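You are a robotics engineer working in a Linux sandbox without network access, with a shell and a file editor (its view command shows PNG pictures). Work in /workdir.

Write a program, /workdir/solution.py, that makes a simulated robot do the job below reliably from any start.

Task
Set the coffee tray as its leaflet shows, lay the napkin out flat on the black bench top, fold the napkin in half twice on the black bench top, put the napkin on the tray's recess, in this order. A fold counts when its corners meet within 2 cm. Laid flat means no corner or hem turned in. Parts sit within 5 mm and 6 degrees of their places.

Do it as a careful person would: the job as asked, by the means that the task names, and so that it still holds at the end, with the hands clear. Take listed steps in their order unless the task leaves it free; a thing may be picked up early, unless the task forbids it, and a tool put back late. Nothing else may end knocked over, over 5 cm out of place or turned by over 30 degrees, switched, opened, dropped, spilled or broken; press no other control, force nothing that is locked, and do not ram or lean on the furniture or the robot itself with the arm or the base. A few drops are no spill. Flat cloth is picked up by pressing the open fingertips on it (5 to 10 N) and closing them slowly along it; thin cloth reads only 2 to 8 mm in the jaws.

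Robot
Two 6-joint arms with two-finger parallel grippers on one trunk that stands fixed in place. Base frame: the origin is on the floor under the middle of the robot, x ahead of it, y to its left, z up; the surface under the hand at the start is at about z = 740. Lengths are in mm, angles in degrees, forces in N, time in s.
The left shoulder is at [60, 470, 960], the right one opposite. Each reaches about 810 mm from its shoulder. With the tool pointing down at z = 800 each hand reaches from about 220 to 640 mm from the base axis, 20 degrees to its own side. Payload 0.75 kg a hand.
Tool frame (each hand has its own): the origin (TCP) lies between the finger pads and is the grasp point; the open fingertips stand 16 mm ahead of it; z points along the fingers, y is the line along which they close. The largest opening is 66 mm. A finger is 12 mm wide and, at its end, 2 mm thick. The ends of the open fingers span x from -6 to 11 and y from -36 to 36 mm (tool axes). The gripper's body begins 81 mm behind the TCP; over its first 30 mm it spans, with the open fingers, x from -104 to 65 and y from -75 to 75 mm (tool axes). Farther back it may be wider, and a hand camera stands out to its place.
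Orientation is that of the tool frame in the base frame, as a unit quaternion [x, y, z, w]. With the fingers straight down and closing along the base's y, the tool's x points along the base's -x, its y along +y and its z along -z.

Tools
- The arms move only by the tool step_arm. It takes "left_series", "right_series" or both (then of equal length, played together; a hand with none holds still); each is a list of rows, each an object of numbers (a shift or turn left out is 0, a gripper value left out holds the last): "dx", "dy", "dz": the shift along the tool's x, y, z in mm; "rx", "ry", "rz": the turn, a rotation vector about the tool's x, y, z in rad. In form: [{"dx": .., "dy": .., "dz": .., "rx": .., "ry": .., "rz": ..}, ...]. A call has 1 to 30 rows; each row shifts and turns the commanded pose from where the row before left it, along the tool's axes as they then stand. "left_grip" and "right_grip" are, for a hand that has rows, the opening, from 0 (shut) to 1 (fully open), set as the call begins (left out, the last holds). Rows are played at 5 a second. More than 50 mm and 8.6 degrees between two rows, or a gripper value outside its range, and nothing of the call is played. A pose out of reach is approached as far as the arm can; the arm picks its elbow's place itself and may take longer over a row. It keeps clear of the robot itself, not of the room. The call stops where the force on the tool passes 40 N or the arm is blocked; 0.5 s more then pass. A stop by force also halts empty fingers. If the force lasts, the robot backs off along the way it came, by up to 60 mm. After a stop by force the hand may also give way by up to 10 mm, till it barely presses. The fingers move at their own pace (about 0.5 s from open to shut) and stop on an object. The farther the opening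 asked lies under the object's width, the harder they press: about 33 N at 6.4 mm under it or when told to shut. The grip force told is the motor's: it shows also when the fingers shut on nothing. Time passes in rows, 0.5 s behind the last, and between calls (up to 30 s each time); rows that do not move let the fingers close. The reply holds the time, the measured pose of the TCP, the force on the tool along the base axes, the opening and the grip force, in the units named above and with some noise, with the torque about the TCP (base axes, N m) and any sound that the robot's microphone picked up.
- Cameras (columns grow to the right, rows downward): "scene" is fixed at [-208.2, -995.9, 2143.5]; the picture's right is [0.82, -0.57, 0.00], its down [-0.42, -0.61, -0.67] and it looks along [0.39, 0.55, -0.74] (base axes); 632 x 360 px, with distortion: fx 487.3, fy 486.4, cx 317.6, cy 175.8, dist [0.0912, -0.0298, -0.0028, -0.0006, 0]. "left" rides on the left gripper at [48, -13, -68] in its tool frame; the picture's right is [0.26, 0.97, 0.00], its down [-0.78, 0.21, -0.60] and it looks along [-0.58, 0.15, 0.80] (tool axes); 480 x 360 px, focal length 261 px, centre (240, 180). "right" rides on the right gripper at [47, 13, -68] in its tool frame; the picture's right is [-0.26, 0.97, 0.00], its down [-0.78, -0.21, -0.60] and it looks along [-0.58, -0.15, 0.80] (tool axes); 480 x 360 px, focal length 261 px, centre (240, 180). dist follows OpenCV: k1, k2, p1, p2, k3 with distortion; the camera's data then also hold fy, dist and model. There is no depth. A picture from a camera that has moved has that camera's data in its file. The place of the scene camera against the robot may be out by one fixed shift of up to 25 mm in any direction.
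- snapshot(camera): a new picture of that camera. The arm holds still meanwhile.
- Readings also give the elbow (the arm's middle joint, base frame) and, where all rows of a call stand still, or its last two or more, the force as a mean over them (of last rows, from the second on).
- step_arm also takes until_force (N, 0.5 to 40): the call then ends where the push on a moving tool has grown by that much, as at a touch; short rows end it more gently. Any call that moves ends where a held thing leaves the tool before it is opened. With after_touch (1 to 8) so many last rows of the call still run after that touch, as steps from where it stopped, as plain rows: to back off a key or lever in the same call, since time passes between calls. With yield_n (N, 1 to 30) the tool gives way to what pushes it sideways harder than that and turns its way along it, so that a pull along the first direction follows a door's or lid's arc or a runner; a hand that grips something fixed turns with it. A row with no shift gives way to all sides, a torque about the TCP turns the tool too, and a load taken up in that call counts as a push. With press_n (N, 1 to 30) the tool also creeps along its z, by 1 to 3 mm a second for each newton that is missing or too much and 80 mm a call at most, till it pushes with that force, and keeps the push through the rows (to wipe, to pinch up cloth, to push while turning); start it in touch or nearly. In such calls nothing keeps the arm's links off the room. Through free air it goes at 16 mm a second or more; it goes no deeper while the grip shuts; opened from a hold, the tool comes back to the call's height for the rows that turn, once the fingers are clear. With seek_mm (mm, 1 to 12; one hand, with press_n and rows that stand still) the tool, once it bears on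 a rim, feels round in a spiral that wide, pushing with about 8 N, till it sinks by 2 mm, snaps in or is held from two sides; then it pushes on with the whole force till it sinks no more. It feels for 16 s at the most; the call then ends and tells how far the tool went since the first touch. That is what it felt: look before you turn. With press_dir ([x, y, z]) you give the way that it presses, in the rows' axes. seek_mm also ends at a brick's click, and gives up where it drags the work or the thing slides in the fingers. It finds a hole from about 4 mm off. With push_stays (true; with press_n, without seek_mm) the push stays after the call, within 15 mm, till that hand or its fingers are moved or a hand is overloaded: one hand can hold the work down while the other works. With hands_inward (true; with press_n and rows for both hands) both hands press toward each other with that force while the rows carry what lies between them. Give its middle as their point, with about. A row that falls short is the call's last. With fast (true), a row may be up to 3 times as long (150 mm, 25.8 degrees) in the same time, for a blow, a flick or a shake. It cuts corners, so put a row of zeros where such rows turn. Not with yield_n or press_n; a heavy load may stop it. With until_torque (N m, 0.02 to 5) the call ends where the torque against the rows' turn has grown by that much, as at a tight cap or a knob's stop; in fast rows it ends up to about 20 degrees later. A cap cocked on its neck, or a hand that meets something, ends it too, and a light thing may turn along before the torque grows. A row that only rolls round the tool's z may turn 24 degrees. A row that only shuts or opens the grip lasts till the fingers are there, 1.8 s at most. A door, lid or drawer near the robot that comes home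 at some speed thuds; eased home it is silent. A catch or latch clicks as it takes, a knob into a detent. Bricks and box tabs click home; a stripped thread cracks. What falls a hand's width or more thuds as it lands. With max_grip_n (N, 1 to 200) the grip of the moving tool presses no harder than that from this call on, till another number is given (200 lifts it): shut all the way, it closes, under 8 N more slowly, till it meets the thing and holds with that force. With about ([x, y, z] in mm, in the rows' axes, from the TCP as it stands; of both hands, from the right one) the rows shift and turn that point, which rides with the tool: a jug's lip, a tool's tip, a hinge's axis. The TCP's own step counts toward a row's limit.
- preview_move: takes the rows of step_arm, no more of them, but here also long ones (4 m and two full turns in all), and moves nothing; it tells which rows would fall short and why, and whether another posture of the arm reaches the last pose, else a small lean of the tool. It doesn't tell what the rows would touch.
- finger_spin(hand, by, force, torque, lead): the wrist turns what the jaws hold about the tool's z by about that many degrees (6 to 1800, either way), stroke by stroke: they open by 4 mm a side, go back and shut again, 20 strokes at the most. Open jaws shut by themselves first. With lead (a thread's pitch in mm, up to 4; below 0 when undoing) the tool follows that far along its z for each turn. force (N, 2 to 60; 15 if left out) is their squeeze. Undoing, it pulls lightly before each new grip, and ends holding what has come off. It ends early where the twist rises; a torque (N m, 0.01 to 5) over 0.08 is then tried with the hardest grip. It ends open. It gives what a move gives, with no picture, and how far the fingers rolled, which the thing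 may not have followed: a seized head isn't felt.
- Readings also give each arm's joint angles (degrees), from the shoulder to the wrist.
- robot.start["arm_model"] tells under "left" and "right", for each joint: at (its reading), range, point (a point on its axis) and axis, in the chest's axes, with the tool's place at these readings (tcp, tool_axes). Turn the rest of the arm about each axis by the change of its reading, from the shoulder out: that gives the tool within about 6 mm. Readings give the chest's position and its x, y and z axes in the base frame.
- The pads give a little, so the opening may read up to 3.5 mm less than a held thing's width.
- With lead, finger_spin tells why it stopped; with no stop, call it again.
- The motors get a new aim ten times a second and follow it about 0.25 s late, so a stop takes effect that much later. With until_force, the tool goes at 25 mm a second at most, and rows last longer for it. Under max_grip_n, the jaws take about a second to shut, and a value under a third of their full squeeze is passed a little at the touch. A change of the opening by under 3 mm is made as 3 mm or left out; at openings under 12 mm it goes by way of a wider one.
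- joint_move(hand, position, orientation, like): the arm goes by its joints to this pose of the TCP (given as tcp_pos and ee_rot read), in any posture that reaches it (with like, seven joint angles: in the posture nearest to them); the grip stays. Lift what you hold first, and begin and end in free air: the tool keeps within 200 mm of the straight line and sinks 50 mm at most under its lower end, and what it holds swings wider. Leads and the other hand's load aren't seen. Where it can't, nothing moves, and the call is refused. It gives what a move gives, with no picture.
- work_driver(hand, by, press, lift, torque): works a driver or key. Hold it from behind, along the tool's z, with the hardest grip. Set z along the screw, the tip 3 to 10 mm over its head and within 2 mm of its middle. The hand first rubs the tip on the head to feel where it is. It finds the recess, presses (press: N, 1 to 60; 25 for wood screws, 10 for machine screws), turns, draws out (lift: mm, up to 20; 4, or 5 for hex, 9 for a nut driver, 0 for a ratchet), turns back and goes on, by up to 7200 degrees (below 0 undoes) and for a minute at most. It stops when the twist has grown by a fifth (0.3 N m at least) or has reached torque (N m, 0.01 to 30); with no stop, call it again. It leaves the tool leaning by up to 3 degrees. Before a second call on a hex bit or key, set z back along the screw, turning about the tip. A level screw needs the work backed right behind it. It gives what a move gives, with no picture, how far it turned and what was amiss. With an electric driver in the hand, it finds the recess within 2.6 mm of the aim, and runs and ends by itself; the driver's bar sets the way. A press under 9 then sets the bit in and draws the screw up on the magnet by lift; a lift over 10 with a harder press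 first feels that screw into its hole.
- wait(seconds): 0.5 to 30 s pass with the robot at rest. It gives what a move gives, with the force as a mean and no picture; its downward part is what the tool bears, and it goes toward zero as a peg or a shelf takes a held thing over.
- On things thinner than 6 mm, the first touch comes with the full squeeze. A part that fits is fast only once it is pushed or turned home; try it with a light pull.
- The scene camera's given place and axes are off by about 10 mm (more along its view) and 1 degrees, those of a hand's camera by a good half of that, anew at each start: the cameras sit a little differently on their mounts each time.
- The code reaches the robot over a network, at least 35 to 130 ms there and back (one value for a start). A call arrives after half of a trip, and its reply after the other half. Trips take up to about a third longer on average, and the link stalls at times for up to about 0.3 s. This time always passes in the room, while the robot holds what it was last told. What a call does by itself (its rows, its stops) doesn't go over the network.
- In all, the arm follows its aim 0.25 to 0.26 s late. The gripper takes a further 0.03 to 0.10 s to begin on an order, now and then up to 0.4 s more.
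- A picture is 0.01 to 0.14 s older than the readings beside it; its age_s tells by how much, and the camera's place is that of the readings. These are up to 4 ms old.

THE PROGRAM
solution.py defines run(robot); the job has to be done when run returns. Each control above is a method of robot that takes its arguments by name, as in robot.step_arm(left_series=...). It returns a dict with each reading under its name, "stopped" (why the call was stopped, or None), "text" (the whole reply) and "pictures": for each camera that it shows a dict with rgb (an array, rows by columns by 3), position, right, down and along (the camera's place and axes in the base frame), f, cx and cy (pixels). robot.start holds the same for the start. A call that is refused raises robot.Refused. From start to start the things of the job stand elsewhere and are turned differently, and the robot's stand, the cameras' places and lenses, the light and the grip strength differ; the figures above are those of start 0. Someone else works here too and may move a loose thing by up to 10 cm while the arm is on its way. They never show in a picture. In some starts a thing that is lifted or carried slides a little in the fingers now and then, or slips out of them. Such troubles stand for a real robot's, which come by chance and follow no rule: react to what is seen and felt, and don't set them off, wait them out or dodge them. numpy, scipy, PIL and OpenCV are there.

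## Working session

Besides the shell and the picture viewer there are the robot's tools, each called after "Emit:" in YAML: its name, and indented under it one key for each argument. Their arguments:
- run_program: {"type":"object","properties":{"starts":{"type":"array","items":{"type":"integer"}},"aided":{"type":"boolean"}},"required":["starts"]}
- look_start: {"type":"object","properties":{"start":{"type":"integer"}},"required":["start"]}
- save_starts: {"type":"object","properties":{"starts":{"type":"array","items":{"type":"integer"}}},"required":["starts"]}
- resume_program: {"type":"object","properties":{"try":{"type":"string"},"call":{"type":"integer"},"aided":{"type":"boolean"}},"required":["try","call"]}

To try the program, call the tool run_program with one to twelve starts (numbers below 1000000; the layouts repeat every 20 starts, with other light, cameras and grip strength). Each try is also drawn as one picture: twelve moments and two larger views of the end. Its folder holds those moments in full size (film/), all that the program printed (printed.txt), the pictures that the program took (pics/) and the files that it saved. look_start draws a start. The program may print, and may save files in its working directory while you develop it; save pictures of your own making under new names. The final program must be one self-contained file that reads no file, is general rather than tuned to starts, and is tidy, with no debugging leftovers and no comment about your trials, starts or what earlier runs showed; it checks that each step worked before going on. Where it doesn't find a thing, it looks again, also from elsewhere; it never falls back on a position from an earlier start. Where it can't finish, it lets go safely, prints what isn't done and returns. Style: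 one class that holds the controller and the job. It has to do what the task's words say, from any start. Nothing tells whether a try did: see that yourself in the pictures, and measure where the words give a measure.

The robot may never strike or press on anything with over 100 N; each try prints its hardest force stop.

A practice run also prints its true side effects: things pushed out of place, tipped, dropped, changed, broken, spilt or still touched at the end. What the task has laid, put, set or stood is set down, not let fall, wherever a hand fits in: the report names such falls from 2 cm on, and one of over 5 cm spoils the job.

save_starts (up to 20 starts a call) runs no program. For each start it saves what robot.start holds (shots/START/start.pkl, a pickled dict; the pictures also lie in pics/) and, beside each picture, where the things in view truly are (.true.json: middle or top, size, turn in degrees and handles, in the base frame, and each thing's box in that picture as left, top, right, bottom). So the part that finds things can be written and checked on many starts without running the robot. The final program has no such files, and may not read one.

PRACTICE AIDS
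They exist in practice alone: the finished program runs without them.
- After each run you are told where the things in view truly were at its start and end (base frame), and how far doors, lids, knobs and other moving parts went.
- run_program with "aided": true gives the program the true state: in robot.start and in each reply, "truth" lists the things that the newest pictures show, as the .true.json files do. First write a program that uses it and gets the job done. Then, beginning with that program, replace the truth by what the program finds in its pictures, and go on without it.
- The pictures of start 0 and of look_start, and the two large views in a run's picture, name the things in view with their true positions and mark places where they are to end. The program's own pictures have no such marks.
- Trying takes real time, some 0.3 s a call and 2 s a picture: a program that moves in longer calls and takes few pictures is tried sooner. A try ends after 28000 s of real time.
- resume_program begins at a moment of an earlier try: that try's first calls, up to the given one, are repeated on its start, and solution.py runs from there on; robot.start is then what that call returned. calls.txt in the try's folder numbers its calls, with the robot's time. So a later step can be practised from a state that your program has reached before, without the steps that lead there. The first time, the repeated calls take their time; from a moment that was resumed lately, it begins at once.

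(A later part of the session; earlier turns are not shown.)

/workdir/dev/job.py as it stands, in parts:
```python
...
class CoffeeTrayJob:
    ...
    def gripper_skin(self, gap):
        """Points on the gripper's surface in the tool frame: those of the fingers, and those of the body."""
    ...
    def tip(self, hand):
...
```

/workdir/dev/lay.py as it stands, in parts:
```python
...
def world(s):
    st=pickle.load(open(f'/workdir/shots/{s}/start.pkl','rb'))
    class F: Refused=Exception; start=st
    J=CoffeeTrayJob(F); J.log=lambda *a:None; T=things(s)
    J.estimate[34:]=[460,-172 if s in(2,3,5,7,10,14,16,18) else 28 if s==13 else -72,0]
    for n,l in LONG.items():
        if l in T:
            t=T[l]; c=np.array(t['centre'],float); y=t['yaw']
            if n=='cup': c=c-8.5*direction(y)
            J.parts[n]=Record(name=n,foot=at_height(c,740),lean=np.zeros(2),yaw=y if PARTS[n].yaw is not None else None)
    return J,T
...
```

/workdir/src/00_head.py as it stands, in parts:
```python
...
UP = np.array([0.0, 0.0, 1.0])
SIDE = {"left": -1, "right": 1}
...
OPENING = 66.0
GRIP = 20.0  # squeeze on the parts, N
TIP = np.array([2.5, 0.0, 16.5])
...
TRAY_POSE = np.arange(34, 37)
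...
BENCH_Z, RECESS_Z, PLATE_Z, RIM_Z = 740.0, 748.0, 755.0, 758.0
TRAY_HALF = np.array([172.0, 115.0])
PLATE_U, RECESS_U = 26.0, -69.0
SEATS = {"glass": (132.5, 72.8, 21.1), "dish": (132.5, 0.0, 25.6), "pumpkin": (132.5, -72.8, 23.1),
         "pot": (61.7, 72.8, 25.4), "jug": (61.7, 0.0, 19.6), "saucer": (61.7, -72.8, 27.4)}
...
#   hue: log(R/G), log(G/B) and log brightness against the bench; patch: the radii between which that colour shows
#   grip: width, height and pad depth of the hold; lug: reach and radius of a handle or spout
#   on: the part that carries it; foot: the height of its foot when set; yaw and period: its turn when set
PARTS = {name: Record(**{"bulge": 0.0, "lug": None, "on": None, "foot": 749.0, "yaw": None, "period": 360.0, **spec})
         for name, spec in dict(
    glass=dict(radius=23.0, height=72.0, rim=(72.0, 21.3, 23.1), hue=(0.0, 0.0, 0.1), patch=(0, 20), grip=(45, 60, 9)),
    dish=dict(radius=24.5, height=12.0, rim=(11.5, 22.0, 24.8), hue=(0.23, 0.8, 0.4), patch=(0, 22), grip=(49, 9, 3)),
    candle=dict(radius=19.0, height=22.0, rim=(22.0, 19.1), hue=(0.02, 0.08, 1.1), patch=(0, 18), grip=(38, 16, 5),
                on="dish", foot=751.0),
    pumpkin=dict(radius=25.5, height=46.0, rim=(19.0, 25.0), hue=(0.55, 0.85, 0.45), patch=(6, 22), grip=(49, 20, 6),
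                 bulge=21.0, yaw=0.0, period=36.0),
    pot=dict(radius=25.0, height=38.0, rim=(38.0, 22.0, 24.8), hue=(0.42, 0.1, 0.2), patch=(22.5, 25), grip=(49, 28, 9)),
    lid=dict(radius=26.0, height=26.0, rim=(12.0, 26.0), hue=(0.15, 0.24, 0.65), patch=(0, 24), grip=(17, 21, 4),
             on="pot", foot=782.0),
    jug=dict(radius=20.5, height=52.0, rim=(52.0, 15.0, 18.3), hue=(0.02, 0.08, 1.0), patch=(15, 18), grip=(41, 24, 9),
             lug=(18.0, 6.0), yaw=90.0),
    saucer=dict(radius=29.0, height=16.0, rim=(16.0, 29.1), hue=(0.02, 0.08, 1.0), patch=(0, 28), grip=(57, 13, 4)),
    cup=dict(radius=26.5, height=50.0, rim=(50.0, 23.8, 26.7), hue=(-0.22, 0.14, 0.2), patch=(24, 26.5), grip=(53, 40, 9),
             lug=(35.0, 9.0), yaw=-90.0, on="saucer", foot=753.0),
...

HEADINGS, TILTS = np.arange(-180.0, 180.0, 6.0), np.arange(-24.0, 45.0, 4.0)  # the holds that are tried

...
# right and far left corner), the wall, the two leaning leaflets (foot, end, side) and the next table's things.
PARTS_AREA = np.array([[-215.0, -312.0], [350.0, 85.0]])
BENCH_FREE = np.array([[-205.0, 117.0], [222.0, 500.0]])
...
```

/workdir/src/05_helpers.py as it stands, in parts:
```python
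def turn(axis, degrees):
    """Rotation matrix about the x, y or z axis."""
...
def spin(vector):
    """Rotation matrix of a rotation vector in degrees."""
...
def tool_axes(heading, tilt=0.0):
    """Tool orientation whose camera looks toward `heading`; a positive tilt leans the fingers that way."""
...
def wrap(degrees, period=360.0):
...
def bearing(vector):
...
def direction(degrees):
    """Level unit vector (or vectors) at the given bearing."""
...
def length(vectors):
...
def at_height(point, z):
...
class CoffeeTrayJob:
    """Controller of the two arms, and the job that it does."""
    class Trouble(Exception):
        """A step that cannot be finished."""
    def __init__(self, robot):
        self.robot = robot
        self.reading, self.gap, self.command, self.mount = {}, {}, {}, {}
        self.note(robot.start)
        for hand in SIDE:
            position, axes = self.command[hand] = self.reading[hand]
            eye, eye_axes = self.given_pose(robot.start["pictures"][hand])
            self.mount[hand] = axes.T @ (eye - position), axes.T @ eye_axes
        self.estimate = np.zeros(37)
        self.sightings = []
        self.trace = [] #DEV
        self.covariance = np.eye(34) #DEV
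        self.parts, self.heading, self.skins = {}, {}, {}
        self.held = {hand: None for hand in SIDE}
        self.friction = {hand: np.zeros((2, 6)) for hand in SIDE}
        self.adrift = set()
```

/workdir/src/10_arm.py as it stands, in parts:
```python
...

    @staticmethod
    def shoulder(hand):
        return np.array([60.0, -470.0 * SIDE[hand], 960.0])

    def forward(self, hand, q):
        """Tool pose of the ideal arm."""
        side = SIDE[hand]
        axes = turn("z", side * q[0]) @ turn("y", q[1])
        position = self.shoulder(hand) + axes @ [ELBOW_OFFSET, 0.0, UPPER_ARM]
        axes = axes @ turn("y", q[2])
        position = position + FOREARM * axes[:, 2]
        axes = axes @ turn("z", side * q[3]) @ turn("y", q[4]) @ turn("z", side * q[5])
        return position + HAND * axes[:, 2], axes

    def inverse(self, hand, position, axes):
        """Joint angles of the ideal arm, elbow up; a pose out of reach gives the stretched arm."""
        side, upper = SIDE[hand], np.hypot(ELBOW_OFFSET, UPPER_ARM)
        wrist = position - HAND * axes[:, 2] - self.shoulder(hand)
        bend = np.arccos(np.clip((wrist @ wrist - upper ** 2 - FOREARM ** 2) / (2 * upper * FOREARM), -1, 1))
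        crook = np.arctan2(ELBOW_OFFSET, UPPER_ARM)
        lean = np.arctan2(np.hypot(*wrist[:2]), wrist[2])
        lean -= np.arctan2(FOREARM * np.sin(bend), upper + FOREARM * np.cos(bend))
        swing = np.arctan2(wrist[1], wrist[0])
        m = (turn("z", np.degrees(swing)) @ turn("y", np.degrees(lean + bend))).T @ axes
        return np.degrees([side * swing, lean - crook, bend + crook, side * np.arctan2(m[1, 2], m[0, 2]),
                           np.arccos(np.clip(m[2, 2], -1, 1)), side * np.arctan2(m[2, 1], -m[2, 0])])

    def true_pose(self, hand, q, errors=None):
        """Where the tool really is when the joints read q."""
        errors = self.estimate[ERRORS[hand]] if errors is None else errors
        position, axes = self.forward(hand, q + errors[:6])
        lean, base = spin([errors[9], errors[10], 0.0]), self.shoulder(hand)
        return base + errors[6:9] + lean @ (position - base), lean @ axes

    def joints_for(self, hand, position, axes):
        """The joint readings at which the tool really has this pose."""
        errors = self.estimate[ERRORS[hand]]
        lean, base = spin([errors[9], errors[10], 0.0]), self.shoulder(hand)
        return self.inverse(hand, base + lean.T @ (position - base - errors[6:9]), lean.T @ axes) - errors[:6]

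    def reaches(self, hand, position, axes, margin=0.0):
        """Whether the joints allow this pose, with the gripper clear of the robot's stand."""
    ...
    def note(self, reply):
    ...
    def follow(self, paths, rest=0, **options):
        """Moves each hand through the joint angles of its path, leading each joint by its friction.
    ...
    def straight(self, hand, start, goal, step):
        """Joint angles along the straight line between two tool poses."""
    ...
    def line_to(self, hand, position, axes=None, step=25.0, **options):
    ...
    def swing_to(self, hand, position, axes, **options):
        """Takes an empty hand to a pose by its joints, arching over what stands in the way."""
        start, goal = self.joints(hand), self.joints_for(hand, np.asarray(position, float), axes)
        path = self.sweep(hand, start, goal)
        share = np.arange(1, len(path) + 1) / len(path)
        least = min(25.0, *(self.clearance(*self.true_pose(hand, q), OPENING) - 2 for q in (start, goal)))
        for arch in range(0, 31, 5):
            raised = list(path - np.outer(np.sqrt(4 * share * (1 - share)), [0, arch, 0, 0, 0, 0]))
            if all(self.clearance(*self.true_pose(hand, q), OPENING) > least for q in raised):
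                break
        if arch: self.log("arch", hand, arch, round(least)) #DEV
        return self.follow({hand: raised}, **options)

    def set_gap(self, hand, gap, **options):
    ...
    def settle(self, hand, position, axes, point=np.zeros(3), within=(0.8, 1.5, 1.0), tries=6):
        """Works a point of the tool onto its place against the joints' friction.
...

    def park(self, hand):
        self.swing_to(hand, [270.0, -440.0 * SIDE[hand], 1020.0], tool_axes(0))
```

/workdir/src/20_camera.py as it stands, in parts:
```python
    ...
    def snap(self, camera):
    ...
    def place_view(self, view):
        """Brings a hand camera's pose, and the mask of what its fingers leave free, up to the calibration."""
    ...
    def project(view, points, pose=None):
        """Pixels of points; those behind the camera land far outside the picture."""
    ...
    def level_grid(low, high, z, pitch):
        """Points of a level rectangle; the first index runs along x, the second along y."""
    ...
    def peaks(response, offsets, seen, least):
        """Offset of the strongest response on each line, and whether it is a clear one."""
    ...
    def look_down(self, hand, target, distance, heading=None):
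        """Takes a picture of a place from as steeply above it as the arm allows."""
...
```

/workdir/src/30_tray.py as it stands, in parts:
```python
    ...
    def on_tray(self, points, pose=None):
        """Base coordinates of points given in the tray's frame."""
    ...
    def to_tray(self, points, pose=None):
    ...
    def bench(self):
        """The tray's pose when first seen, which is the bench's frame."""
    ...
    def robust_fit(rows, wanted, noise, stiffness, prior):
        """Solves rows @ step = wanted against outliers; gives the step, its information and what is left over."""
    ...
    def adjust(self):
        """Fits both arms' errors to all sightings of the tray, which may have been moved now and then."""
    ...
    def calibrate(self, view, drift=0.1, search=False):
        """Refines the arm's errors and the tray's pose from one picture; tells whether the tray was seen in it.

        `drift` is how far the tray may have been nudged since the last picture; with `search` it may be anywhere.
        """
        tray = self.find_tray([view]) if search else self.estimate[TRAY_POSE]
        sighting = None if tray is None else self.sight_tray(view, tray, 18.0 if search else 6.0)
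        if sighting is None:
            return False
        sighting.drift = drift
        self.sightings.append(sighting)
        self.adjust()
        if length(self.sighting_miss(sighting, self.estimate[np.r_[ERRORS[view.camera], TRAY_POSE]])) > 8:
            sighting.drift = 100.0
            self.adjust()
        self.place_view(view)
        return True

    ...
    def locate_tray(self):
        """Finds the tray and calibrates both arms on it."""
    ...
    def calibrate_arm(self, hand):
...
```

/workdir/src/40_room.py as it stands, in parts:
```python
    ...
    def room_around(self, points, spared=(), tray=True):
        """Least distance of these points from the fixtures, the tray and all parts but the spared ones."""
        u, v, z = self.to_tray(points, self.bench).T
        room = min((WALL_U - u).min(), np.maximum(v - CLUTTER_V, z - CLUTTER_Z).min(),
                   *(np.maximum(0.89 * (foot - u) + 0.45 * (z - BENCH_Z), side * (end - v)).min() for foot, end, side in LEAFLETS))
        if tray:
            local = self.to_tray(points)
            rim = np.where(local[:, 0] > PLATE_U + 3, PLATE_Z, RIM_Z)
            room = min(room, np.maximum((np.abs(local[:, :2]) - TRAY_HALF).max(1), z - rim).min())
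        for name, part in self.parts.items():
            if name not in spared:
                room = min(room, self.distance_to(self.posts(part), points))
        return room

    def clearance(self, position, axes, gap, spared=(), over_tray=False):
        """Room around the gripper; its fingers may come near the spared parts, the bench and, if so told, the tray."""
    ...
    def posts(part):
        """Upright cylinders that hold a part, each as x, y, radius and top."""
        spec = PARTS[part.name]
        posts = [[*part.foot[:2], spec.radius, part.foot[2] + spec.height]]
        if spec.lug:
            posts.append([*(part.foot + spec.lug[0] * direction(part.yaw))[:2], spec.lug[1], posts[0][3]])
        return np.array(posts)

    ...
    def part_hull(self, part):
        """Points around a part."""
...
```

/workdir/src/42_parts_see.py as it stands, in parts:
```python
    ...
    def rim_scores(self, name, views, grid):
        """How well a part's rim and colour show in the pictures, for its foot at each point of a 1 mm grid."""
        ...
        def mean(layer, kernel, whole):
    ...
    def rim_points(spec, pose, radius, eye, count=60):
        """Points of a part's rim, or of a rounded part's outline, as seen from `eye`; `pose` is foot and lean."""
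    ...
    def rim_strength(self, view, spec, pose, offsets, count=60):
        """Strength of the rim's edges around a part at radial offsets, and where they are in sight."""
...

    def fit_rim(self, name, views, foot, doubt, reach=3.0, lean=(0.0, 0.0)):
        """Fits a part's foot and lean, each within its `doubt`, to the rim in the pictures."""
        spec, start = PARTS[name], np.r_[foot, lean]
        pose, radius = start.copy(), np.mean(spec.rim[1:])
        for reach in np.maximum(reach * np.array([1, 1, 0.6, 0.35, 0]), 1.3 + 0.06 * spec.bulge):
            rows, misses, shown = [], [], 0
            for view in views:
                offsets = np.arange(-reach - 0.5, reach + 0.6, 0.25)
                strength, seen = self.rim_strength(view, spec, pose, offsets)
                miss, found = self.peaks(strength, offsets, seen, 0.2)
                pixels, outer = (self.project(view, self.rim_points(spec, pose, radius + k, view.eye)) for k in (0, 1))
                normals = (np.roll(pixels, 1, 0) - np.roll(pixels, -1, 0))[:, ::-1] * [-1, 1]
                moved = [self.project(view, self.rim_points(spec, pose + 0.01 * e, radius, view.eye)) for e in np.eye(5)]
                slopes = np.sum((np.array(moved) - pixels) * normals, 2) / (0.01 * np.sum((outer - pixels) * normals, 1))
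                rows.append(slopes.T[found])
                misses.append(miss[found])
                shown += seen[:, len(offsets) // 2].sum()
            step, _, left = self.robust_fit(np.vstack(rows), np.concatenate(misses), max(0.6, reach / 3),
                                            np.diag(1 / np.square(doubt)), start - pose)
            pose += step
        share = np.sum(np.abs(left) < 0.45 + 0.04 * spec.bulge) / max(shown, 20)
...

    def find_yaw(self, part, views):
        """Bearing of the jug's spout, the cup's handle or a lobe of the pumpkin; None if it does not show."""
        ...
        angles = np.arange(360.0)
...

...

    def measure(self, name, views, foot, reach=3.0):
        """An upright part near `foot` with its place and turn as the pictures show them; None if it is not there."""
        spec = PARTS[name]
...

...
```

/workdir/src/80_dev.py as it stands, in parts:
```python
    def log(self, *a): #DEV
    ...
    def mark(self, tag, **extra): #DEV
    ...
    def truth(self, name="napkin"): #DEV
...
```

View /tmp/m.png

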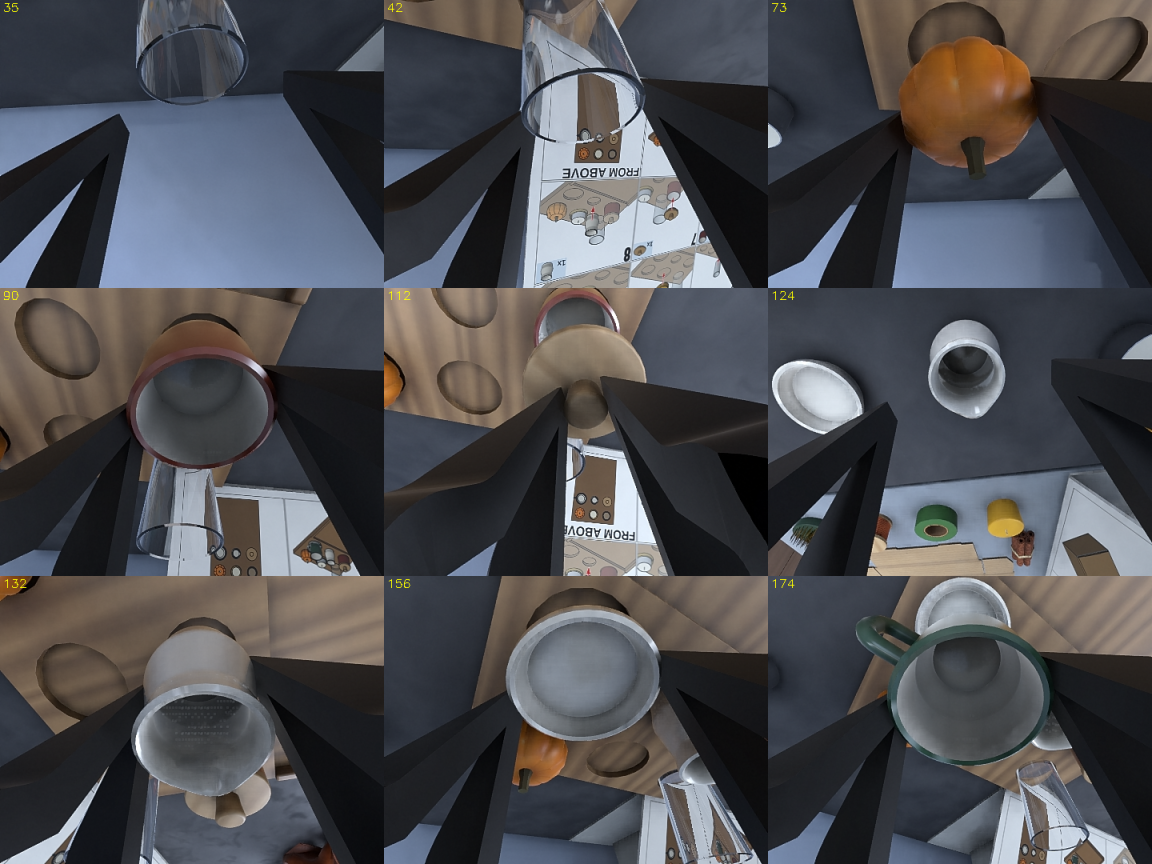

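```bash
cd /workdir; python3 - <<'E'
import re
def sub(f,a,b,c=1):
    s=open(f).read(); assert s.count(a)>=1,(f,a); open(f,'w').write(s.replace(a,b) if c==0 else s.replace(a,b,c))
sub('src/00_head.py','"foot": 749.0','"foot": RECESS_Z')
sub('src/00_head.py','on="pot", foot=782.0','on="pot", foot=779.0')
sub('src/00_head.py','on="dish", foot=751.0','on="dish", foot=750.0')
sub('src/00_head.py','np.arange(-24.0, 45.0, 4.0)','np.arange(-44.0, 45.0, 4.0)')
sub('src/00_head.py','PARTS_AREA = np.array([[-215.0, -312.0], [350.0, 85.0]])','PARTS_AREA = np.array([[-215.0, -312.0], [350.0, 115.0]])')
sub('src/05_helpers.py','''        self.held = {hand: None for hand in SIDE}
''','''        self.done = []
''')
sub('src/10_arm.py','''        least = min(25.0, *(self.clearance(*self.true_pose(hand, q), OPENING) - 2 for q in (start, goal)))
''','''        least = min(25.0, *(self.clearance(*self.true_pose(hand, q), OPENING) - 2 for q in (start, goal)))
''')
sub('src/40_room.py','''        """Least distance of these points from the fixtures, the tray and all parts but the spared ones."""
''','''        """Least distance of these points from the fixtures, the tray and all parts but the spared ones."""
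        if not self.estimate[TRAY_POSE].any():
            return np.inf
''')
sub('src/30_tray.py','''            self.adjust()
        self.place_view(view)
''','''            self.adjust()
        self.place_view(view)
        for name in self.done:
            self.parts[name] = self.place_of(name)
''')
# seeing
s=open('src/42_parts_see.py').read()
a=s.index('    def fit_rim('); b=s.index('    def find_yaw(')
s=s[:a]+'''    def fit_rim(self, guess, views, doubt, reach=3.0, heading=0.0):
        """A part with its foot and lean fitted to the rim in the pictures.

        `doubt` tells how far these may be from the guess, along and across `heading`.
        """
        spec, start = PARTS[guess.name], np.r_[guess.foot, guess.lean]
        frame = np.eye(5)
        frame[:2, :2] = frame[3:, 3:] = turn("z", heading)[:2, :2]
        plain = np.ones(60, bool)
        if guess.name == "jug" and guess.yaw is not None:
            plain = np.abs(wrap(np.arange(60) * 6.0 - guess.yaw)) > 45
        pose, radius = start.copy(), np.mean(spec.rim[1:])
        for reach in np.maximum(reach * np.array([1, 1, 0.6, 0.35, 0]), 1.3 + 0.06 * spec.bulge):
            rows, misses, shown = [], [], 0
            for view in views:
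                offsets = np.arange(-reach - 0.5, reach + 0.6, 0.25)
                strength, seen = self.rim_strength(view, spec, pose, offsets)
                miss, found = self.peaks(strength, offsets, seen & plain[:, None], 0.2)
                pixels, outer = (self.project(view, self.rim_points(spec, pose, radius + k, view.eye)) for k in (0, 1))
                normals = (np.roll(pixels, 1, 0) - np.roll(pixels, -1, 0))[:, ::-1] * [-1, 1]
                moved = [self.project(view, self.rim_points(spec, pose + 0.01 * e, radius, view.eye)) for e in np.eye(5)]
                slopes = np.sum((np.array(moved) - pixels) * normals, 2) / (0.01 * np.sum((outer - pixels) * normals, 1))
                rows.append(slopes.T[found])
                misses.append(miss[found])
                shown += seen[plain, len(offsets) // 2].sum()
            step, _, left = self.robust_fit(np.vstack(rows), np.concatenate(misses), max(0.6, reach / 3),
                                            frame / np.square(doubt) @ frame.T, start - pose)
            pose += step
        share = np.sum(np.abs(left) < 0.45 + 0.04 * spec.bulge) / max(shown, 20)
        return Record(name=guess.name, foot=pose[:3], lean=pose[3:], yaw=guess.yaw, share=share, shown=shown)

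'''+s[b:]
a=s.index('    def measure(')
s=s[:a]+'''    @staticmethod
    def upright(name, foot, yaw=None):
        return Record(name=name, foot=foot, lean=np.zeros(2), yaw=yaw)

    def measure(self, guess, views, reach=3.0):
        """An upright part near the guess with its place and turn as the pictures show them; None if it is not there."""
        foot = guess.foot
        grid = self.level_grid(foot[:2] - 40 - reach, foot[:2] + 41 + reach, foot[2], 1.0)
        ring, colour = self.rim_scores(guess.name, views, grid)
        best = np.unravel_index(np.where(length(grid - foot) < reach, ring + colour, 0).argmax(), ring.shape)
        part = self.fit_rim(self.upright(guess.name, grid[best], guess.yaw), views, [3, 3, 0.1, 0.1, 0.1])
        if PARTS[part.name].yaw is not None:
            part.yaw = self.find_yaw(part, views)
        self.log("measure", part.name, len(views), "%.2f+%.2f" % (ring[best], colour[best]), "share %.2f/%d" % (part.share, part.shown), (part.foot - foot)[:2], part.yaw) #DEV
        return part if ring[best] > 0.2 and colour[best] > 0.25 and part.share > 0.25 else None

    def find_parts(self, views):
        """Takes the places of all parts that are not yet set from these pictures."""
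        self.parts = {name: self.parts[name] for name in self.done}
        grid = self.on_tray(self.level_grid(*PARTS_AREA, BENCH_Z, 1.0), self.bench)
        local = self.to_tray(grid)
        beyond = (np.abs(local[..., :2]) - TRAY_HALF).max(-1)
        grid[beyond < 0, 2] = np.where(local[beyond < 0, 0] > PLATE_U, PLATE_Z, RECESS_Z)
        likely = np.where(grid[..., 2] == PLATE_Z, 0.7, 1.0) * ((beyond > 12) | (beyond < 0))
        scores = {name: sum(self.rim_scores(name, views, grid)) for name in PARTS if name not in self.parts}
        while scores:
            for part in self.parts.values():
                likely *= length((grid - part.foot)[..., :2]) > PARTS[part.name].radius + 16
            name = max(scores, key=lambda name: (scores[name] * likely).max())
            foot = grid[np.unravel_index((scores.pop(name) * likely).argmax(), likely.shape)]
            part = self.measure(self.upright(name, foot), views)
            if part:
                self.parts[name] = part

    def survey_parts(self, aside=0.0):
        """Looks over the bench and the tray for the parts, and from other sides too while one is missing."""
        self.use("right")
        self.parts = {name: self.parts[name] for name in self.parts}
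        views = []
        for aside in aside + np.array([0.0, 35.0, -35.0]):
            for u, v in ((-40, -30), (-130, -215), (0, -215), (130, -210), (240, -160)):
                place = self.on_tray([u, v, RIM_Z], self.bench)
                views.append(self.look_down("right", place, 290, bearing(place - self.shoulder("right")) + aside))
            self.calibrate(views[-5], drift=1.0) or self.calibrate(views[-5], search=True)
            self.find_parts(views)
            if len(self.parts) == len(PARTS):
                break
        self.check_parts() #DEV
'''
s=s.replace('''        self.parts = {name: self.parts[name] for name in self.parts}
''','')
open('src/42_parts_see.py','w').write(s)
sub('src/40_room.py','''        if spec.lug:
            posts.append([*(part.foot + spec.lug[0] * direction(part.yaw))[:2], spec.lug[1], posts[0][3]])
''','''        if spec.lug and part.yaw is None:
            posts[0][2] = sum(spec.lug)
        elif spec.lug:
            posts.append([*(part.foot + spec.lug[0] * direction(part.yaw))[:2], spec.lug[1], posts[0][3]])
''')
sub('src/10_arm.py','''    def park(self, hand):
        self.swing_to(hand, [270.0, -440.0 * SIDE[hand], 1020.0], tool_axes(0))
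''','''    def park(self, hand):
        position = np.array([270.0, -440.0 * SIDE[hand], 1020.0])
        if length(self.pose(hand)[0] - position) > 40:
            self.swing_to(hand, position, tool_axes(0))

    def use(self, hand):
        """Gives one hand the whole bench."""
        self.park(next(other for other in SIDE if other != hand))
''')
E
cat > src/45_parts_move.py <<'E'

    # ---------------------------------------------------------------- planning the parts' moves

    @staticmethod
    def grip_pose(name, foot, heading, tilt):
        """Tool pose that holds a part."""
        _, height, depth = PARTS[name].grip
        axes = tool_axes(heading, tilt)
        return foot + height * UP - axes @ (TIP - depth * UP), axes

    @staticmethod
    def open_gap(name, play=14.0):
        return min(OPENING, PARTS[name].grip[0] + play)

    def hold_costs(self, hand, part, gap, turned=0.0):
        """How awkward it is to hold a part at each heading (plus `turned`) and tilt; infinite where it cannot be."""
        spec, costs = PARTS[part.name], np.full((len(HEADINGS), len(TILTS)), np.inf)
        if length((part.foot - self.shoulder(hand))[:2]) > 780:
            return costs
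        for (i, heading), (k, tilt) in itertools.product(enumerate(HEADINGS + turned), enumerate(TILTS)):
            position, axes = self.grip_pose(part.name, part.foot, heading, tilt)
            if spec.lug and part.yaw is not None and abs(wrap(heading - part.yaw, 180)) > 42:
                continue
            if self.reaches(hand, position, axes, 4) and self.reaches(hand, position + 70 * UP, axes, 3):
                room = self.clearance(position, axes, gap, (part.name, spec.on), part.foot[2] > BENCH_Z + 3)
                q = self.joints_for(hand, position, axes)
                if room > 3:
                    costs[i, k] = (0.25 * abs(tilt) + 0.4 * max(0, tilt - 20) + 0.03 * abs(q[5]) + 0.05 * abs(q[3])
                                   + 0.5 * max(0, 45 - q[2]) + 60 / room)
        return costs

    def route(self, hand, part, goal, heading, turned, tilt):
        """The lowest way, as tool poses, that takes a part upright from where it stands to over its goal."""
        hull = self.part_hull(part) - part.foot
        hull = np.vstack([hull, hull * [0.5, 0.5, 1]])
        count = int(max(length(goal.foot - part.foot) / 20, abs(turned) / 6)) + 1
        for lift in range(20, 100, 8):
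            poses, z = [], max(part.foot[2], goal.foot[2]) + lift
            for share in np.linspace(0, 1, count + 1):
                foot = at_height(part.foot + share * (goal.foot - part.foot), z)
                poses.append(self.grip_pose(part.name, foot, heading + share * turned, tilt))
                if not self.reaches(hand, *poses[-1], 2):
                    return None
                if min(self.clearance(*poses[-1], PARTS[part.name].grip[0], (part.name,)),
                       self.room_around(foot + hull @ turn("z", share * turned).T, (part.name,))) < 10:
                    break
            else:
                joints = [self.joints_for(hand, *pose) for pose in poses]
                return poses if np.abs(np.diff(joints, axis=0)).max() < 30 else None
        return None

    def plan_move(self, part, goal):
        """The best hand, hold and route to move a part to a goal, or None; the goal's yaw may be open."""
        spec, pitch, options = PARTS[part.name], HEADINGS[1] - HEADINGS[0], []
        fixed = goal.yaw is not None and part.yaw is not None
        wanted, period = (wrap(goal.yaw - part.yaw, spec.period), spec.period) if fixed else (0.0, pitch)
        for hand in SIDE:
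            taking = self.hold_costs(hand, part, self.open_gap(part.name))
            if np.isfinite(taking).any():
                leaving = self.hold_costs(hand, goal, self.open_gap(part.name, 10), wanted)
                for turned in wanted + period * np.arange(-(270 // period) - 1, 270 // period + 2):
                    costs = taking + np.roll(leaving, -round((turned - wanted) / pitch), 0) + 0.02 * abs(turned)
                    options += [(costs[i, k], hand, HEADINGS[i], turned, TILTS[k]) for i, k in np.argwhere(np.isfinite(costs))]
        for cost, hand, heading, turned, tilt in sorted(options)[:80]:
            poses = self.route(hand, part, goal, heading, turned, tilt)
            if poses:
                return Record(part=part, goal=goal, hand=hand, heading=heading, turned=turned, tilt=tilt, poses=poses, cost=cost)
        return None

    def place_of(self, name):
        """A part as it is to stand on the tray."""
        spec = PARTS[name]
        return self.upright(name, self.on_tray([*SEATS[spec.on or name][:2], spec.foot]),
                            None if spec.yaw is None else spec.yaw + self.estimate[TRAY_POSE][2])

    def plan_relay(self, part):
        """A move of a part into the recess, from where it can reach its own place; or None."""
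        place = self.place_of(part.name)
        for u, v in ((-100, 0), (-100, -55), (-100, 55), (-30, -50), (-30, 50)):
            foot = self.on_tray([u, v, RECESS_Z])
            if all(length(other.foot - foot) > 70 for other in self.parts.values()):
                for yaw in (place.yaw, None) if PARTS[part.name].lug else (None,):
                    plan = self.plan_move(part, self.upright(part.name, foot, yaw))
                    if plan:
                        plan.goal.yaw = None if part.yaw is None else part.yaw + plan.turned
                        onward = self.plan_move(plan.goal, place)
                        if onward:
                            plan.cost = max(plan.cost, onward.cost) + 15
                            return plan
        return None

    def next_move(self, name):
        """The move that brings a part on: to its place, into the recess, or a neighbour out of its way."""
        part, place = self.parts[name], self.place_of(name)
        plans = [self.plan_move(part, place)]
        if plans[0] is None or plans[0].cost > 45:
            plans.append(self.plan_relay(part))
        if any(plans):
            return min(filter(None, plans), key=lambda plan: plan.cost)
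        loose = [other for other in self.parts.values() if other is not part and other.name not in self.done]
        loose = [other for other in loose if length(other.foot - part.foot) < 160]
        known, blocks = self.parts, {}
        for other in loose:
            self.parts = {key: value for key, value in known.items() if value is not other}
            blocks[other.name] = any(np.isfinite(self.hold_costs(hand, part, self.open_gap(name))).any() for hand in SIDE)
        self.parts = known
        loose.sort(key=lambda other: (not blocks[other.name], length(other.foot - part.foot)))
        return next(filter(None, map(self.plan_relay, loose)), None)

    # ---------------------------------------------------------------- moving the parts

    def holds_part(self, hand, name):
        return abs(self.gap[hand] + 1 - PARTS[name].grip[0]) < 4.5

    def pick(self, plan):
        """Looks at a part once more from just over it, and grips it; tells how it sits in the tool, or None."""
        hand, part, spec = plan.hand, plan.part, PARTS[plan.part.name]
        position, axes = self.grip_pose(part.name, part.foot, plan.heading, plan.tilt)
        above, gap = (spec.height - spec.grip[1] + 25) * UP, self.open_gap(part.name)
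        self.use(hand)
        self.swing_to(hand, position + above + 35 * UP, axes, gap=OPENING)
        self.line_to(hand, position + above, axes, rest=3)
        seen = self.measure(part, [self.snap(hand)], 7.0)
        self.check_parts() #DEV
        if seen is None or (spec.lug and None not in (seen.yaw, part.yaw) and abs(wrap(seen.yaw - part.yaw)) > 25):
            self.line_to(hand, position + above + 40 * UP, axes)
            return None
        if seen.yaw is None or (part.yaw is not None and abs(wrap(seen.yaw - part.yaw, spec.period)) > 12):
            seen.yaw = part.yaw
        self.parts[part.name] = seen
        position, axes = self.grip_pose(part.name, seen.foot, plan.heading, plan.tilt)
        self.line_to(hand, position + above - 12 * UP, axes, gap=gap, rest=3)
        self.settle(hand, position + above - 12 * UP, axes, TIP, within=(1.5, 4, 1.5), tries=3)
        if self.line_to(hand, position + UP, axes, step=6, rest=3):
            self.settle(hand, position, axes, TIP, within=(1.5, 1.2, 1.5), tries=3)
            self.log("at", self.tip(hand) - position - axes @ TIP, len(self.trace)); self.trace = []; grasp = self.pose(hand) #DEV
            self.set_gap(hand, 0, max_grip_n=GRIP)
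            self.set_gap(hand, 0)
            self.log("gripped", self.gap[hand], self.reply[hand + "_gripper_force"], self.pose(hand)[0] - grasp[0]) #DEV
            if self.holds_part(hand, part.name):
                position, axes = self.pose(hand)
                return Record(name=part.name, foot=(seen.foot - position) @ axes * [1, 0, 1],
                              axes=axes.T @ turn("z", seen.yaw or 0.0), turned=seen.yaw is not None)
        self.release(hand, gap)
        return None

    def release(self, hand, gap):
        """Opens the fingers and lifts them straight off."""
        self.set_gap(hand, gap)
        position, axes = self.pose(hand)
        self.line_to(hand, position + 60 * UP, axes, step=15, rest=3)

    def held_part(self, hold, view):
        """The part in the fingers as a picture shows it; the hold is corrected if it has slid."""
        position, axes = view.tool
        now = axes @ hold.axes
        guess = Record(name=hold.name, foot=position + axes @ hold.foot, lean=np.degrees([-now[1, 2], now[0, 2]]),
                       yaw=bearing(now[:, 0]) if hold.turned else None)
        doubt = [3, 0.5, 1, 0.1, 0.1] if PARTS[hold.name].bulge else [3, 0.5, 3, 0.7, 4]
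        part = self.fit_rim(guess, [view], doubt, 4.0, bearing(axes[:, 1]) - 90)
        self.log("in hand", hold.name, "%.2f/%d" % (part.share, part.shown), (part.foot - guess.foot) @ axes, part.lean - guess.lean, "true", self.miss_of(guess)) #DEV
        if part.share < 0.55:
            return guess
        hold.foot = (part.foot - position) @ axes
        hold.axes = axes.T @ spin([*part.lean, 0.0]) @ turn("z", bearing(now[:, 0]))
        return part

    def set_down(self, hand, hold, goal):
        """Lowers a held part onto its goal, and feels for the seat if it stays on the edge."""
        yaw = bearing(self.pose(hand)[1] @ hold.axes[:, 0])
        if goal.yaw is not None and hold.turned:
            yaw += wrap(goal.yaw - yaw, PARTS[hold.name].period)
        axes = turn("z", yaw) @ hold.axes.T
        position = goal.foot - axes @ hold.foot

        def left():
            now, now_axes = self.pose(hand)
            return now + now_axes @ hold.foot - goal.foot

        self.line_to(hand, position + 12 * UP, axes, step=8, rest=3)
        self.settle(hand, position + 11 * UP, axes, hold.foot, within=(0.8, 2.5, 1.2))
        self.log("over", left(), len(self.trace)); self.trace = [] #DEV
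        self.line_to(hand, position - 1.5 * UP, axes, step=2.5, rest=4)
        self.log("down", left(), self.reply[hand + "_ft_force"]) #DEV
        if left()[2] > 3:
            self.settle(hand, position - UP, axes, hold.foot, within=(1.0, 3.5, 3), tries=2)
            self.log("again", left(), self.reply[hand + "_ft_force"]) #DEV
        if left()[2] > 3.5:
            self.note(self.robot.step_arm(**{hand + "_series": [{}] * 3}, press_n=6, seek_mm=4, press_dir=(-axes[2]).tolist()))
            self.command[hand] = self.reading[hand]
            self.adrift.add(hand)
            self.log("seek", left(), self.reply[hand + "_ft_force"], self.reply["stopped"], [v for k, v in self.reply.items() if "since" in k]) #DEV

    def move_part(self, plan):
        """Carries out a planned move; tells whether the part was let go at its goal."""
        hand, name, goal = plan.hand, plan.part.name, plan.goal
        self.log("MOVE", name, hand, plan.heading, plan.tilt, round(plan.turned), "lift", round(plan.poses[0][0][2] - self.grip_pose(name, plan.part.foot, 0, plan.tilt)[0][2]), "cost", round(plan.cost), goal.foot.round()) #DEV
        hold = self.pick(plan)
        if hold is None:
            return False
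        del self.parts[name]
        over = self.grip_pose(name, goal.foot + 24 * UP, plan.heading + plan.turned, plan.tilt)
        path = self.straight(hand, self.pose(hand), plan.poses[0], 12) + [self.joints_for(hand, *pose) for pose in plan.poses[1:]]
        self.follow({hand: path + self.straight(hand, plan.poses[-1], over, 12)}, rest=3)
        if not self.holds_part(hand, name):
            self.log("LOST", self.gap, self.reply["stopped"]) #DEV
            self.release(hand, self.gap[hand])
            return False
        view, tray = self.snap(hand), self.estimate[TRAY_POSE]
        self.parts[name] = self.held_part(hold, view)
        self.calibrate(view, drift=0.5)
        self.log("tray", getattr(view, "fit", None), self.estimate[TRAY_POSE] - tray) #DEV
        goal.foot = self.on_tray(self.to_tray(goal.foot, tray))
        self.set_down(hand, hold, goal)
        held = self.holds_part(hand, name)
        self.release(hand, self.open_gap(name, 10))
        self.parts[name] = goal
        return held

    def inspect(self, hand, name):
        """Looks at a part on its place from two sides; tells whether it sits as it should."""
        place = self.place_of(name)
        outward = bearing(place.foot - self.shoulder(hand))
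        views = [self.look_down(hand, place.foot + 20 * UP, 215, outward + aside) for aside in (-30, 30)]
        for view, drift in zip(views, (2.0, 0.1)):
            self.calibrate(view, drift)
        place = self.place_of(name)
        part = self.measure(place, views, 12.0)
        if part is None:
            del self.parts[name]
            return False
        self.parts[name] = part
        free = self.fit_rim(part, views, [3, 3, 3, 0.1, 0.1] if PARTS[name].bulge else [3, 3, 3, 8, 8])
        turned = 0.0 if part.yaw is None else wrap(part.yaw - place.yaw, PARTS[name].period)
        self.log("CHECK", name, (part.foot - place.foot)[:2], "free", free.foot - place.foot, free.lean, "%.2f" % free.share, round(turned, 1), "true", self.miss_of(place), [v.fit[:2] for v in views]) #DEV
        return length(part.foot - place.foot) < 3.5 and length(free.lean) < 6 and abs(turned) < 4.5

    def set_part(self, name):
        """Brings one part to its place, whatever comes between."""
        for attempt in range(8):
            plan = self.next_move(name) if name in self.parts else None
            if plan is None or not self.move_part(plan):
                self.survey_parts(15.0 * attempt * (-1) ** attempt)
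            elif plan.part.name == name and length(plan.goal.foot - self.place_of(name).foot) < 10:
                if self.inspect(plan.hand, name):
                    self.done.append(name)
                    return
        raise self.Trouble("the %s could not be set" % name)
E
cat >> src/80_dev.py <<'E'
    def true_part(self, name): #DEV
        LONG = dict(glass='small water glass', dish='brass candle dish', pumpkin='mini pumpkin', pot='red sugar pot', jug='little cream jug', saucer='little saucer', cup='green coffee cup', lid='wooden sugar lid', candle='night light candle') #DEV
        t, tray = self.truth(LONG[name]), self.truth("oak coffee tray") #DEV
        if tray: self.true_tray = tray #DEV
        if not t or not hasattr(self, "true_tray"): return None #DEV
        yaw = t["yaw"] + {"jug": 180, "pumpkin": 90}.get(name, 0) #DEV
        c = np.array([*t["centre"][:2], t["foot_top_z"][0]]) - (8.5 * direction(yaw) if name == "cup" else 0) #DEV
        ty = wrap(self.true_tray["yaw"], 90) #DEV
        return self.on_tray(self.to_tray(c, [*self.true_tray["centre"][:2], ty])), yaw - ty + self.estimate[36], t["tilt"] #DEV
    def miss_of(self, part): #DEV
        t = self.true_part(part.name) #DEV
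        return t and "%s y%s t%d" % ((t[0] - part.foot).round(1), "" if part.yaw is None else round(wrap(t[1] - part.yaw, PARTS[part.name].period)), t[2]) #DEV
    def check_parts(self): #DEV
        for n, p in self.parts.items(): #DEV
            t = self.true_part(n) #DEV
            if t and (length(t[0] - p.foot) > 4.5 or t[2] > 3): self.log("!! OFF", n, self.miss_of(p)) #DEV
E
sed -i "s/if n=='cup': c=c-8.5\*direction(y)/if n=='cup': c=c-8.5*direction(y)\n            y+={'jug':180,'pumpkin':90}.get(n,0)/" dev/lay.py
cat > exp/p4.py <<'E'
def run(robot):
    robot=Rec(robot); J=CoffeeTrayJob(robot)
    J.locate_tray()
    for h in SIDE: J.use(h); J.calibrate_arm(h)
    J.survey_parts(); J.mark('survey')
    for n in PARTS:
        J.set_part(n); J.mark(n)
    J.use('right'); J.look_down('right',J.on_tray([90,0,760]),260); J.park('right')
E
python3 dev/build.py exp/p4.py
cat > dev/plan20.py <<'E'
from lay import *
import sys
for s in map(int,sys.argv[1:]):
    J,T=world(s); out=[]; t=time.time()
    for n in PARTS:
        if n not in J.parts: out.append(n+':MISSING'); J.parts[n]=J.place_of(n); continue
        for k in range(4):
            p=J.next_move(n)
            if not p: out.append('**'+n.upper()); break
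            fin=length(p.goal.foot-J.place_of(p.part.name).foot)<5
            out.append('%s%s%s:%d/%d/%d'%('' if p.hand=='right' else 'L-',p.part.name[:3],'' if fin else '>REC',p.tilt,p.turned,p.cost)); J.parts[p.part.name]=p.goal
            if fin: break
        J.parts[n]=J.place_of(n); J.done.append(n)
    print(s,' '.join(out),round(time.time()-t),flush=True)
E
cd dev; (python3 plan20.py 0 1 2 3 4 5 6 7 8 9 > /tmp/a.txt 2>&1 &  python3 plan20.py 10 11 12 13 14 15 16 17 18 19 >/tmp/b.txt 2>&1; wait); cat /tmp/a.txt /tmp/b.txt
```

```text
0 gla:-40/-30/34 dis:-24/-48/28 can:24/24/21 pum:-32/4/34 pot:20/24/24 lid:24/0/23 jug:8/73/22 sau:4/30/13 cup:0/-6/7 10
1 gla:-40/24/34 dis:24/24/27 can:24/24/23 pum:12/14/12 pot:20/18/26 lid:-24/186/24 jug:8/3/16 sau:4/30/13 cup:0/0/7 9
2 gla:-32/0/32 pum>REC:20/24/31 dis>REC:-20/-126/39 dis:12/-42/16 can:12/72/15 pum:0/3/5 pot:4/-72/12 lid:4/18/9 jug:0/174/14 sau:8/24/13 cup:0/-11/9 18
3 gla:28/18/27 dis:12/0/14 can:12/54/12 pum:-36/-52/36 pot:4/-36/11 lid:4/18/8 jug:0/-29/11 sau:8/30/13 cup:0/5/10 9
4 gla:-40/-12/35 dis:24/-18/26 can:24/18/24 pum:20/52/22 pot:20/18/21 lid:24/18/20 jug:8/-13/17 sau:4/-30/17 cup:0/4/8 7
5 gla:20/24/13 dis:12/24/17 can:12/60/14 pum:24/9/25 pot:4/0/10 lid:-32/0/30 jug:0/-33/10 sau:8/36/13 cup:0/-54/10 9
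6 gla:-40/-54/34 dis:24/0/23 can:24/24/21 pum:-36/43/35 pot:20/12/20 lid:-24/120/26 jug:8/-24/15 sau:4/-42/16 cup:0/-39/10 7
7 gla:20/18/14 dis:12/30/16 can:-36/60/33 pum:0/55/7 pot:4/0/10 lid:4/18/8 jug:0/-92/13 sau:8/36/14 cup:0/-8/9 9
8 gla:-40/18/34 dis:24/-42/28 can:24/24/22 pum:12/27/13 pot:20/0/22 lid:-24/186/24 jug:8/8/16 sau:8/18/13 cup:0/75/11 8
9 gla:-40/-18/34 dis:24/78/27 can:24/30/23 pum:12/4/16 pot:20/12/21 lid:-24/180/23 jug:8/-90/24 sau:4/30/13 cup:0/-131/14 8
10 gla:-36/0/31 dis:12/0/15 can:12/42/14 pum:-32/7/34 pot:4/0/9 lid:4/18/7 jug:0/4/9 sau:8/36/13 cup:0/1/8 11
11 gla:-40/-6/34 pum>REC:12/36/25 dis:-40/12/56 can:24/18/23 pum:12/3/13 pot:20/12/21 lid:-24/186/24 jug:-16/-87/26 sau:4/36/14 cup:0/0/7 14
12 gla:-40/-48/34 dis:24/18/25 can:24/-30/25 pum>REC:-44/-18/56 pum:12/-13/12 pot:20/0/23 lid:24/30/21 jug:MISSING sau:8/18/12 cup:0/0/7 10
13 gla>REC:12/24/28 L-gla:20/18/13 lid>REC:0/24/21 pot>REC:0/-30/26 pum>REC:20/36/44 **DISH **CANDLE pum:28/-4/31 L-pot:12/18/11 L-lid:4/18/7 jug:-28/-159/35 sau:12/12/16 cup:12/164/24 49
14 gla:28/18/24 dis:8/12/16 can:12/54/13 pum:16/63/21 pot:4/0/10 lid:4/18/8 jug:0/180/15 sau:8/36/13 cup:0/0/8 9
15 gla:-40/-36/34 dis:24/24/27 can:24/24/24 pum:12/10/15 pot:20/12/21 lid:-24/186/24 jug:8/-5/15 sau:4/24/13 cup:0/0/7 8
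16 gla:20/18/13 dis:12/-60/21 can:-40/12/40 pum:24/31/24 pot:4/-24/13 lid:4/12/7 jug:0/6/10 sau:8/30/13 cup:0/158/14 9
17 gla:-40/-18/34 dis:24/-48/28 can:24/24/22 pum:12/37/15 pot:20/12/23 lid:-24/180/23 jug:-8/-183/22 sau:4/36/14 cup:0/0/7 9
18 gla:-36/18/34 dis:20/48/20 can:12/54/14 pum:20/2/20 pot:4/0/10 lid:4/18/8 jug:0/-1/9 sau:8/30/13 cup:0/2/8 9
19 gla:-40/0/34 dis:24/30/27 can:24/66/29 pum:12/1/14 pot:20/-12/23 lid:24/42/23 jug:MISSING sau:8/-48/20 cup:0/0/7 7
```

```bash
cd /workdir/dev; cat > /tmp/t13.py <<'E'
import sys; sys.path.insert(0,'/workdir/dev')
from lay import *
J,T=world(13); J.parts={'glass':J.place_of('glass')}
for n in('dish','candle'):
  g=J.place_of(n)
  for hand in SIDE:
    best=[]
    for h in np.arange(-180,180,3):
        for t in np.arange(-56,57,2):
            p,R=J.grip_pose(n,g.foot,h,t)
            if J.reaches(hand,p,R,3) and J.reaches(hand,p+40*UP,R,2):
                f,b=(p+x@R.T for x in J.gripper_skin(J.open_gap(n,8)))
                best.append((round(J.clearance(p,R,J.open_gap(n,8),(n,'dish'),True),1),h,t,round(J.room_around(f,(n,'dish'),False),1),round(J.room_around(b),1)))
    print(n,hand,[tuple(map(float,b)) for b in sorted(best)[::-1][:6]])
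E
python3 /tmp/t13.py
```

```text
dish left [(0.7, -3.0, 48.0, 0.7, 3.5), (-0.1, -3.0, 50.0, 2.0, -0.1), (-0.4, -3.0, 46.0, -0.4, 7.1), (-0.7, -6.0, 50.0, -0.7, -0.1), (-1.8, -6.0, 48.0, -1.8, 3.5), (-2.7, -6.0, 46.0, -2.7, 7.1)]
dish right [(10.1, 48.0, 46.0, 28.6, 10.1), (10.1, 45.0, 46.0, 27.2, 10.1), (10.1, 42.0, 46.0, 25.9, 10.1), (10.1, 39.0, 46.0, 24.6, 10.1), (6.5, 54.0, 48.0, 31.6, 6.5), (6.5, 51.0, 48.0, 30.1, 6.5)]
candle left [(6.3, -3.0, 52.0, 6.3, 7.1), (5.3, -3.0, 50.0, 5.3, 10.6), (4.4, -3.0, 48.0, 4.4, 14.2), (4.0, -6.0, 52.0, 4.0, 4.1), (3.6, 0.0, 54.0, 9.8, 3.6), (3.6, -3.0, 54.0, 7.4, 3.6)]
candle right [(17.7, 51.0, 46.0, 30.5, 17.7), (17.7, 48.0, 46.0, 29.4, 17.7), (17.7, 45.0, 46.0, 28.4, 17.7), (17.7, 42.0, 46.0, 27.5, 17.7), (17.7, 39.0, 46.0, 26.7, 17.7), (17.7, 36.0, 46.0, 25.9, 17.7)]
```

```bash
cd /workdir; python3 - <<'E'
def sub(f,a,b,c=1):
    s=open(f).read(); assert s.count(a)>=1,(f,a); open(f,'w').write(s.replace(a,b) if c==0 else s.replace(a,b,c))
h='src/00_head.py'
sub(h,'np.arange(-44.0, 45.0, 4.0)','np.arange(-42.0, 52.0, 3.0)')
for a,b in (('(45, 60, 9)','(45, 51, 9)'),('(49, 9, 3)','(49, 5.5, 3)'),('(38, 16, 5)','(38, 12.5, 5)'),('(49, 20, 6)','(49, 13, 6)'),('(49, 28, 9)','(49, 19, 9)'),('(17, 21, 4)','(17, 16, 4)'),('(41, 24, 9)','(41, 15, 9)'),('(57, 13, 4)','(57, 9, 4)'),('(53, 40, 9)','(53, 31, 9)')): sub(h,'grip='+a,'grip='+b)
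sub(h,'grip: width, height and pad depth of the hold;','grip: width, fingertips\' height and pad depth of the hold;')
m='src/45_parts_move.py'
sub(m,'''        axes = tool_axes(heading, tilt)
        return foot + height * UP - axes @ (TIP - depth * UP), axes
''','''        axes = tool_axes(heading, tilt)
        height += 5 * abs(axes[2, 0]) + depth * abs(axes[2, 2])
        return foot + height * UP - axes @ (TIP - depth * UP), axes
''')
sub(m,'(spec.height - spec.grip[1] + 25) * UP','(spec.height - spec.grip[1] + 20) * UP')
E
python3 dev/build.py exp/p4.py; cd dev; python3 plan20.py 13 2 11 12 0
```

```text
13 gla>REC:15/6/28 L-gla:21/18/13 dis>REC:0/24/78 dis:48/42/63 can>REC:-27/-24/74 can:48/48/59 pum:27/32/30 pot>REC:0/24/22 L-pot:3/36/8 lid>REC:0/24/22 L-lid:6/30/7 jug:-30/-159/34 sau:15/12/15 cup:15/164/23 51
2 gla:-33/0/31 pum>REC:18/24/32 dis>REC:-21/-126/39 dis:9/78/16 can:9/66/14 pum:0/3/5 pot:3/-72/13 lid:6/0/9 jug:0/174/14 sau:6/24/13 cup:0/-11/9 26
11 gla:-39/-6/34 dis:-39/18/51 can:24/18/22 pum:12/3/14 pot:21/24/23 lid:21/36/21 jug:-15/-87/26 sau:6/36/13 cup:0/0/7 13
12 gla:-39/-48/34 dis:21/12/25 can:24/0/25 pum:-42/5/46 pot:21/-6/23 lid:21/24/20 jug:MISSING sau:6/18/12 cup:0/0/7 11
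0 gla:-39/-30/33 dis:21/6/26 can:24/24/21 pum:-33/4/34 pot:21/24/24 lid:21/24/18 jug:9/73/22 sau:6/30/13 cup:0/-6/7 11
```

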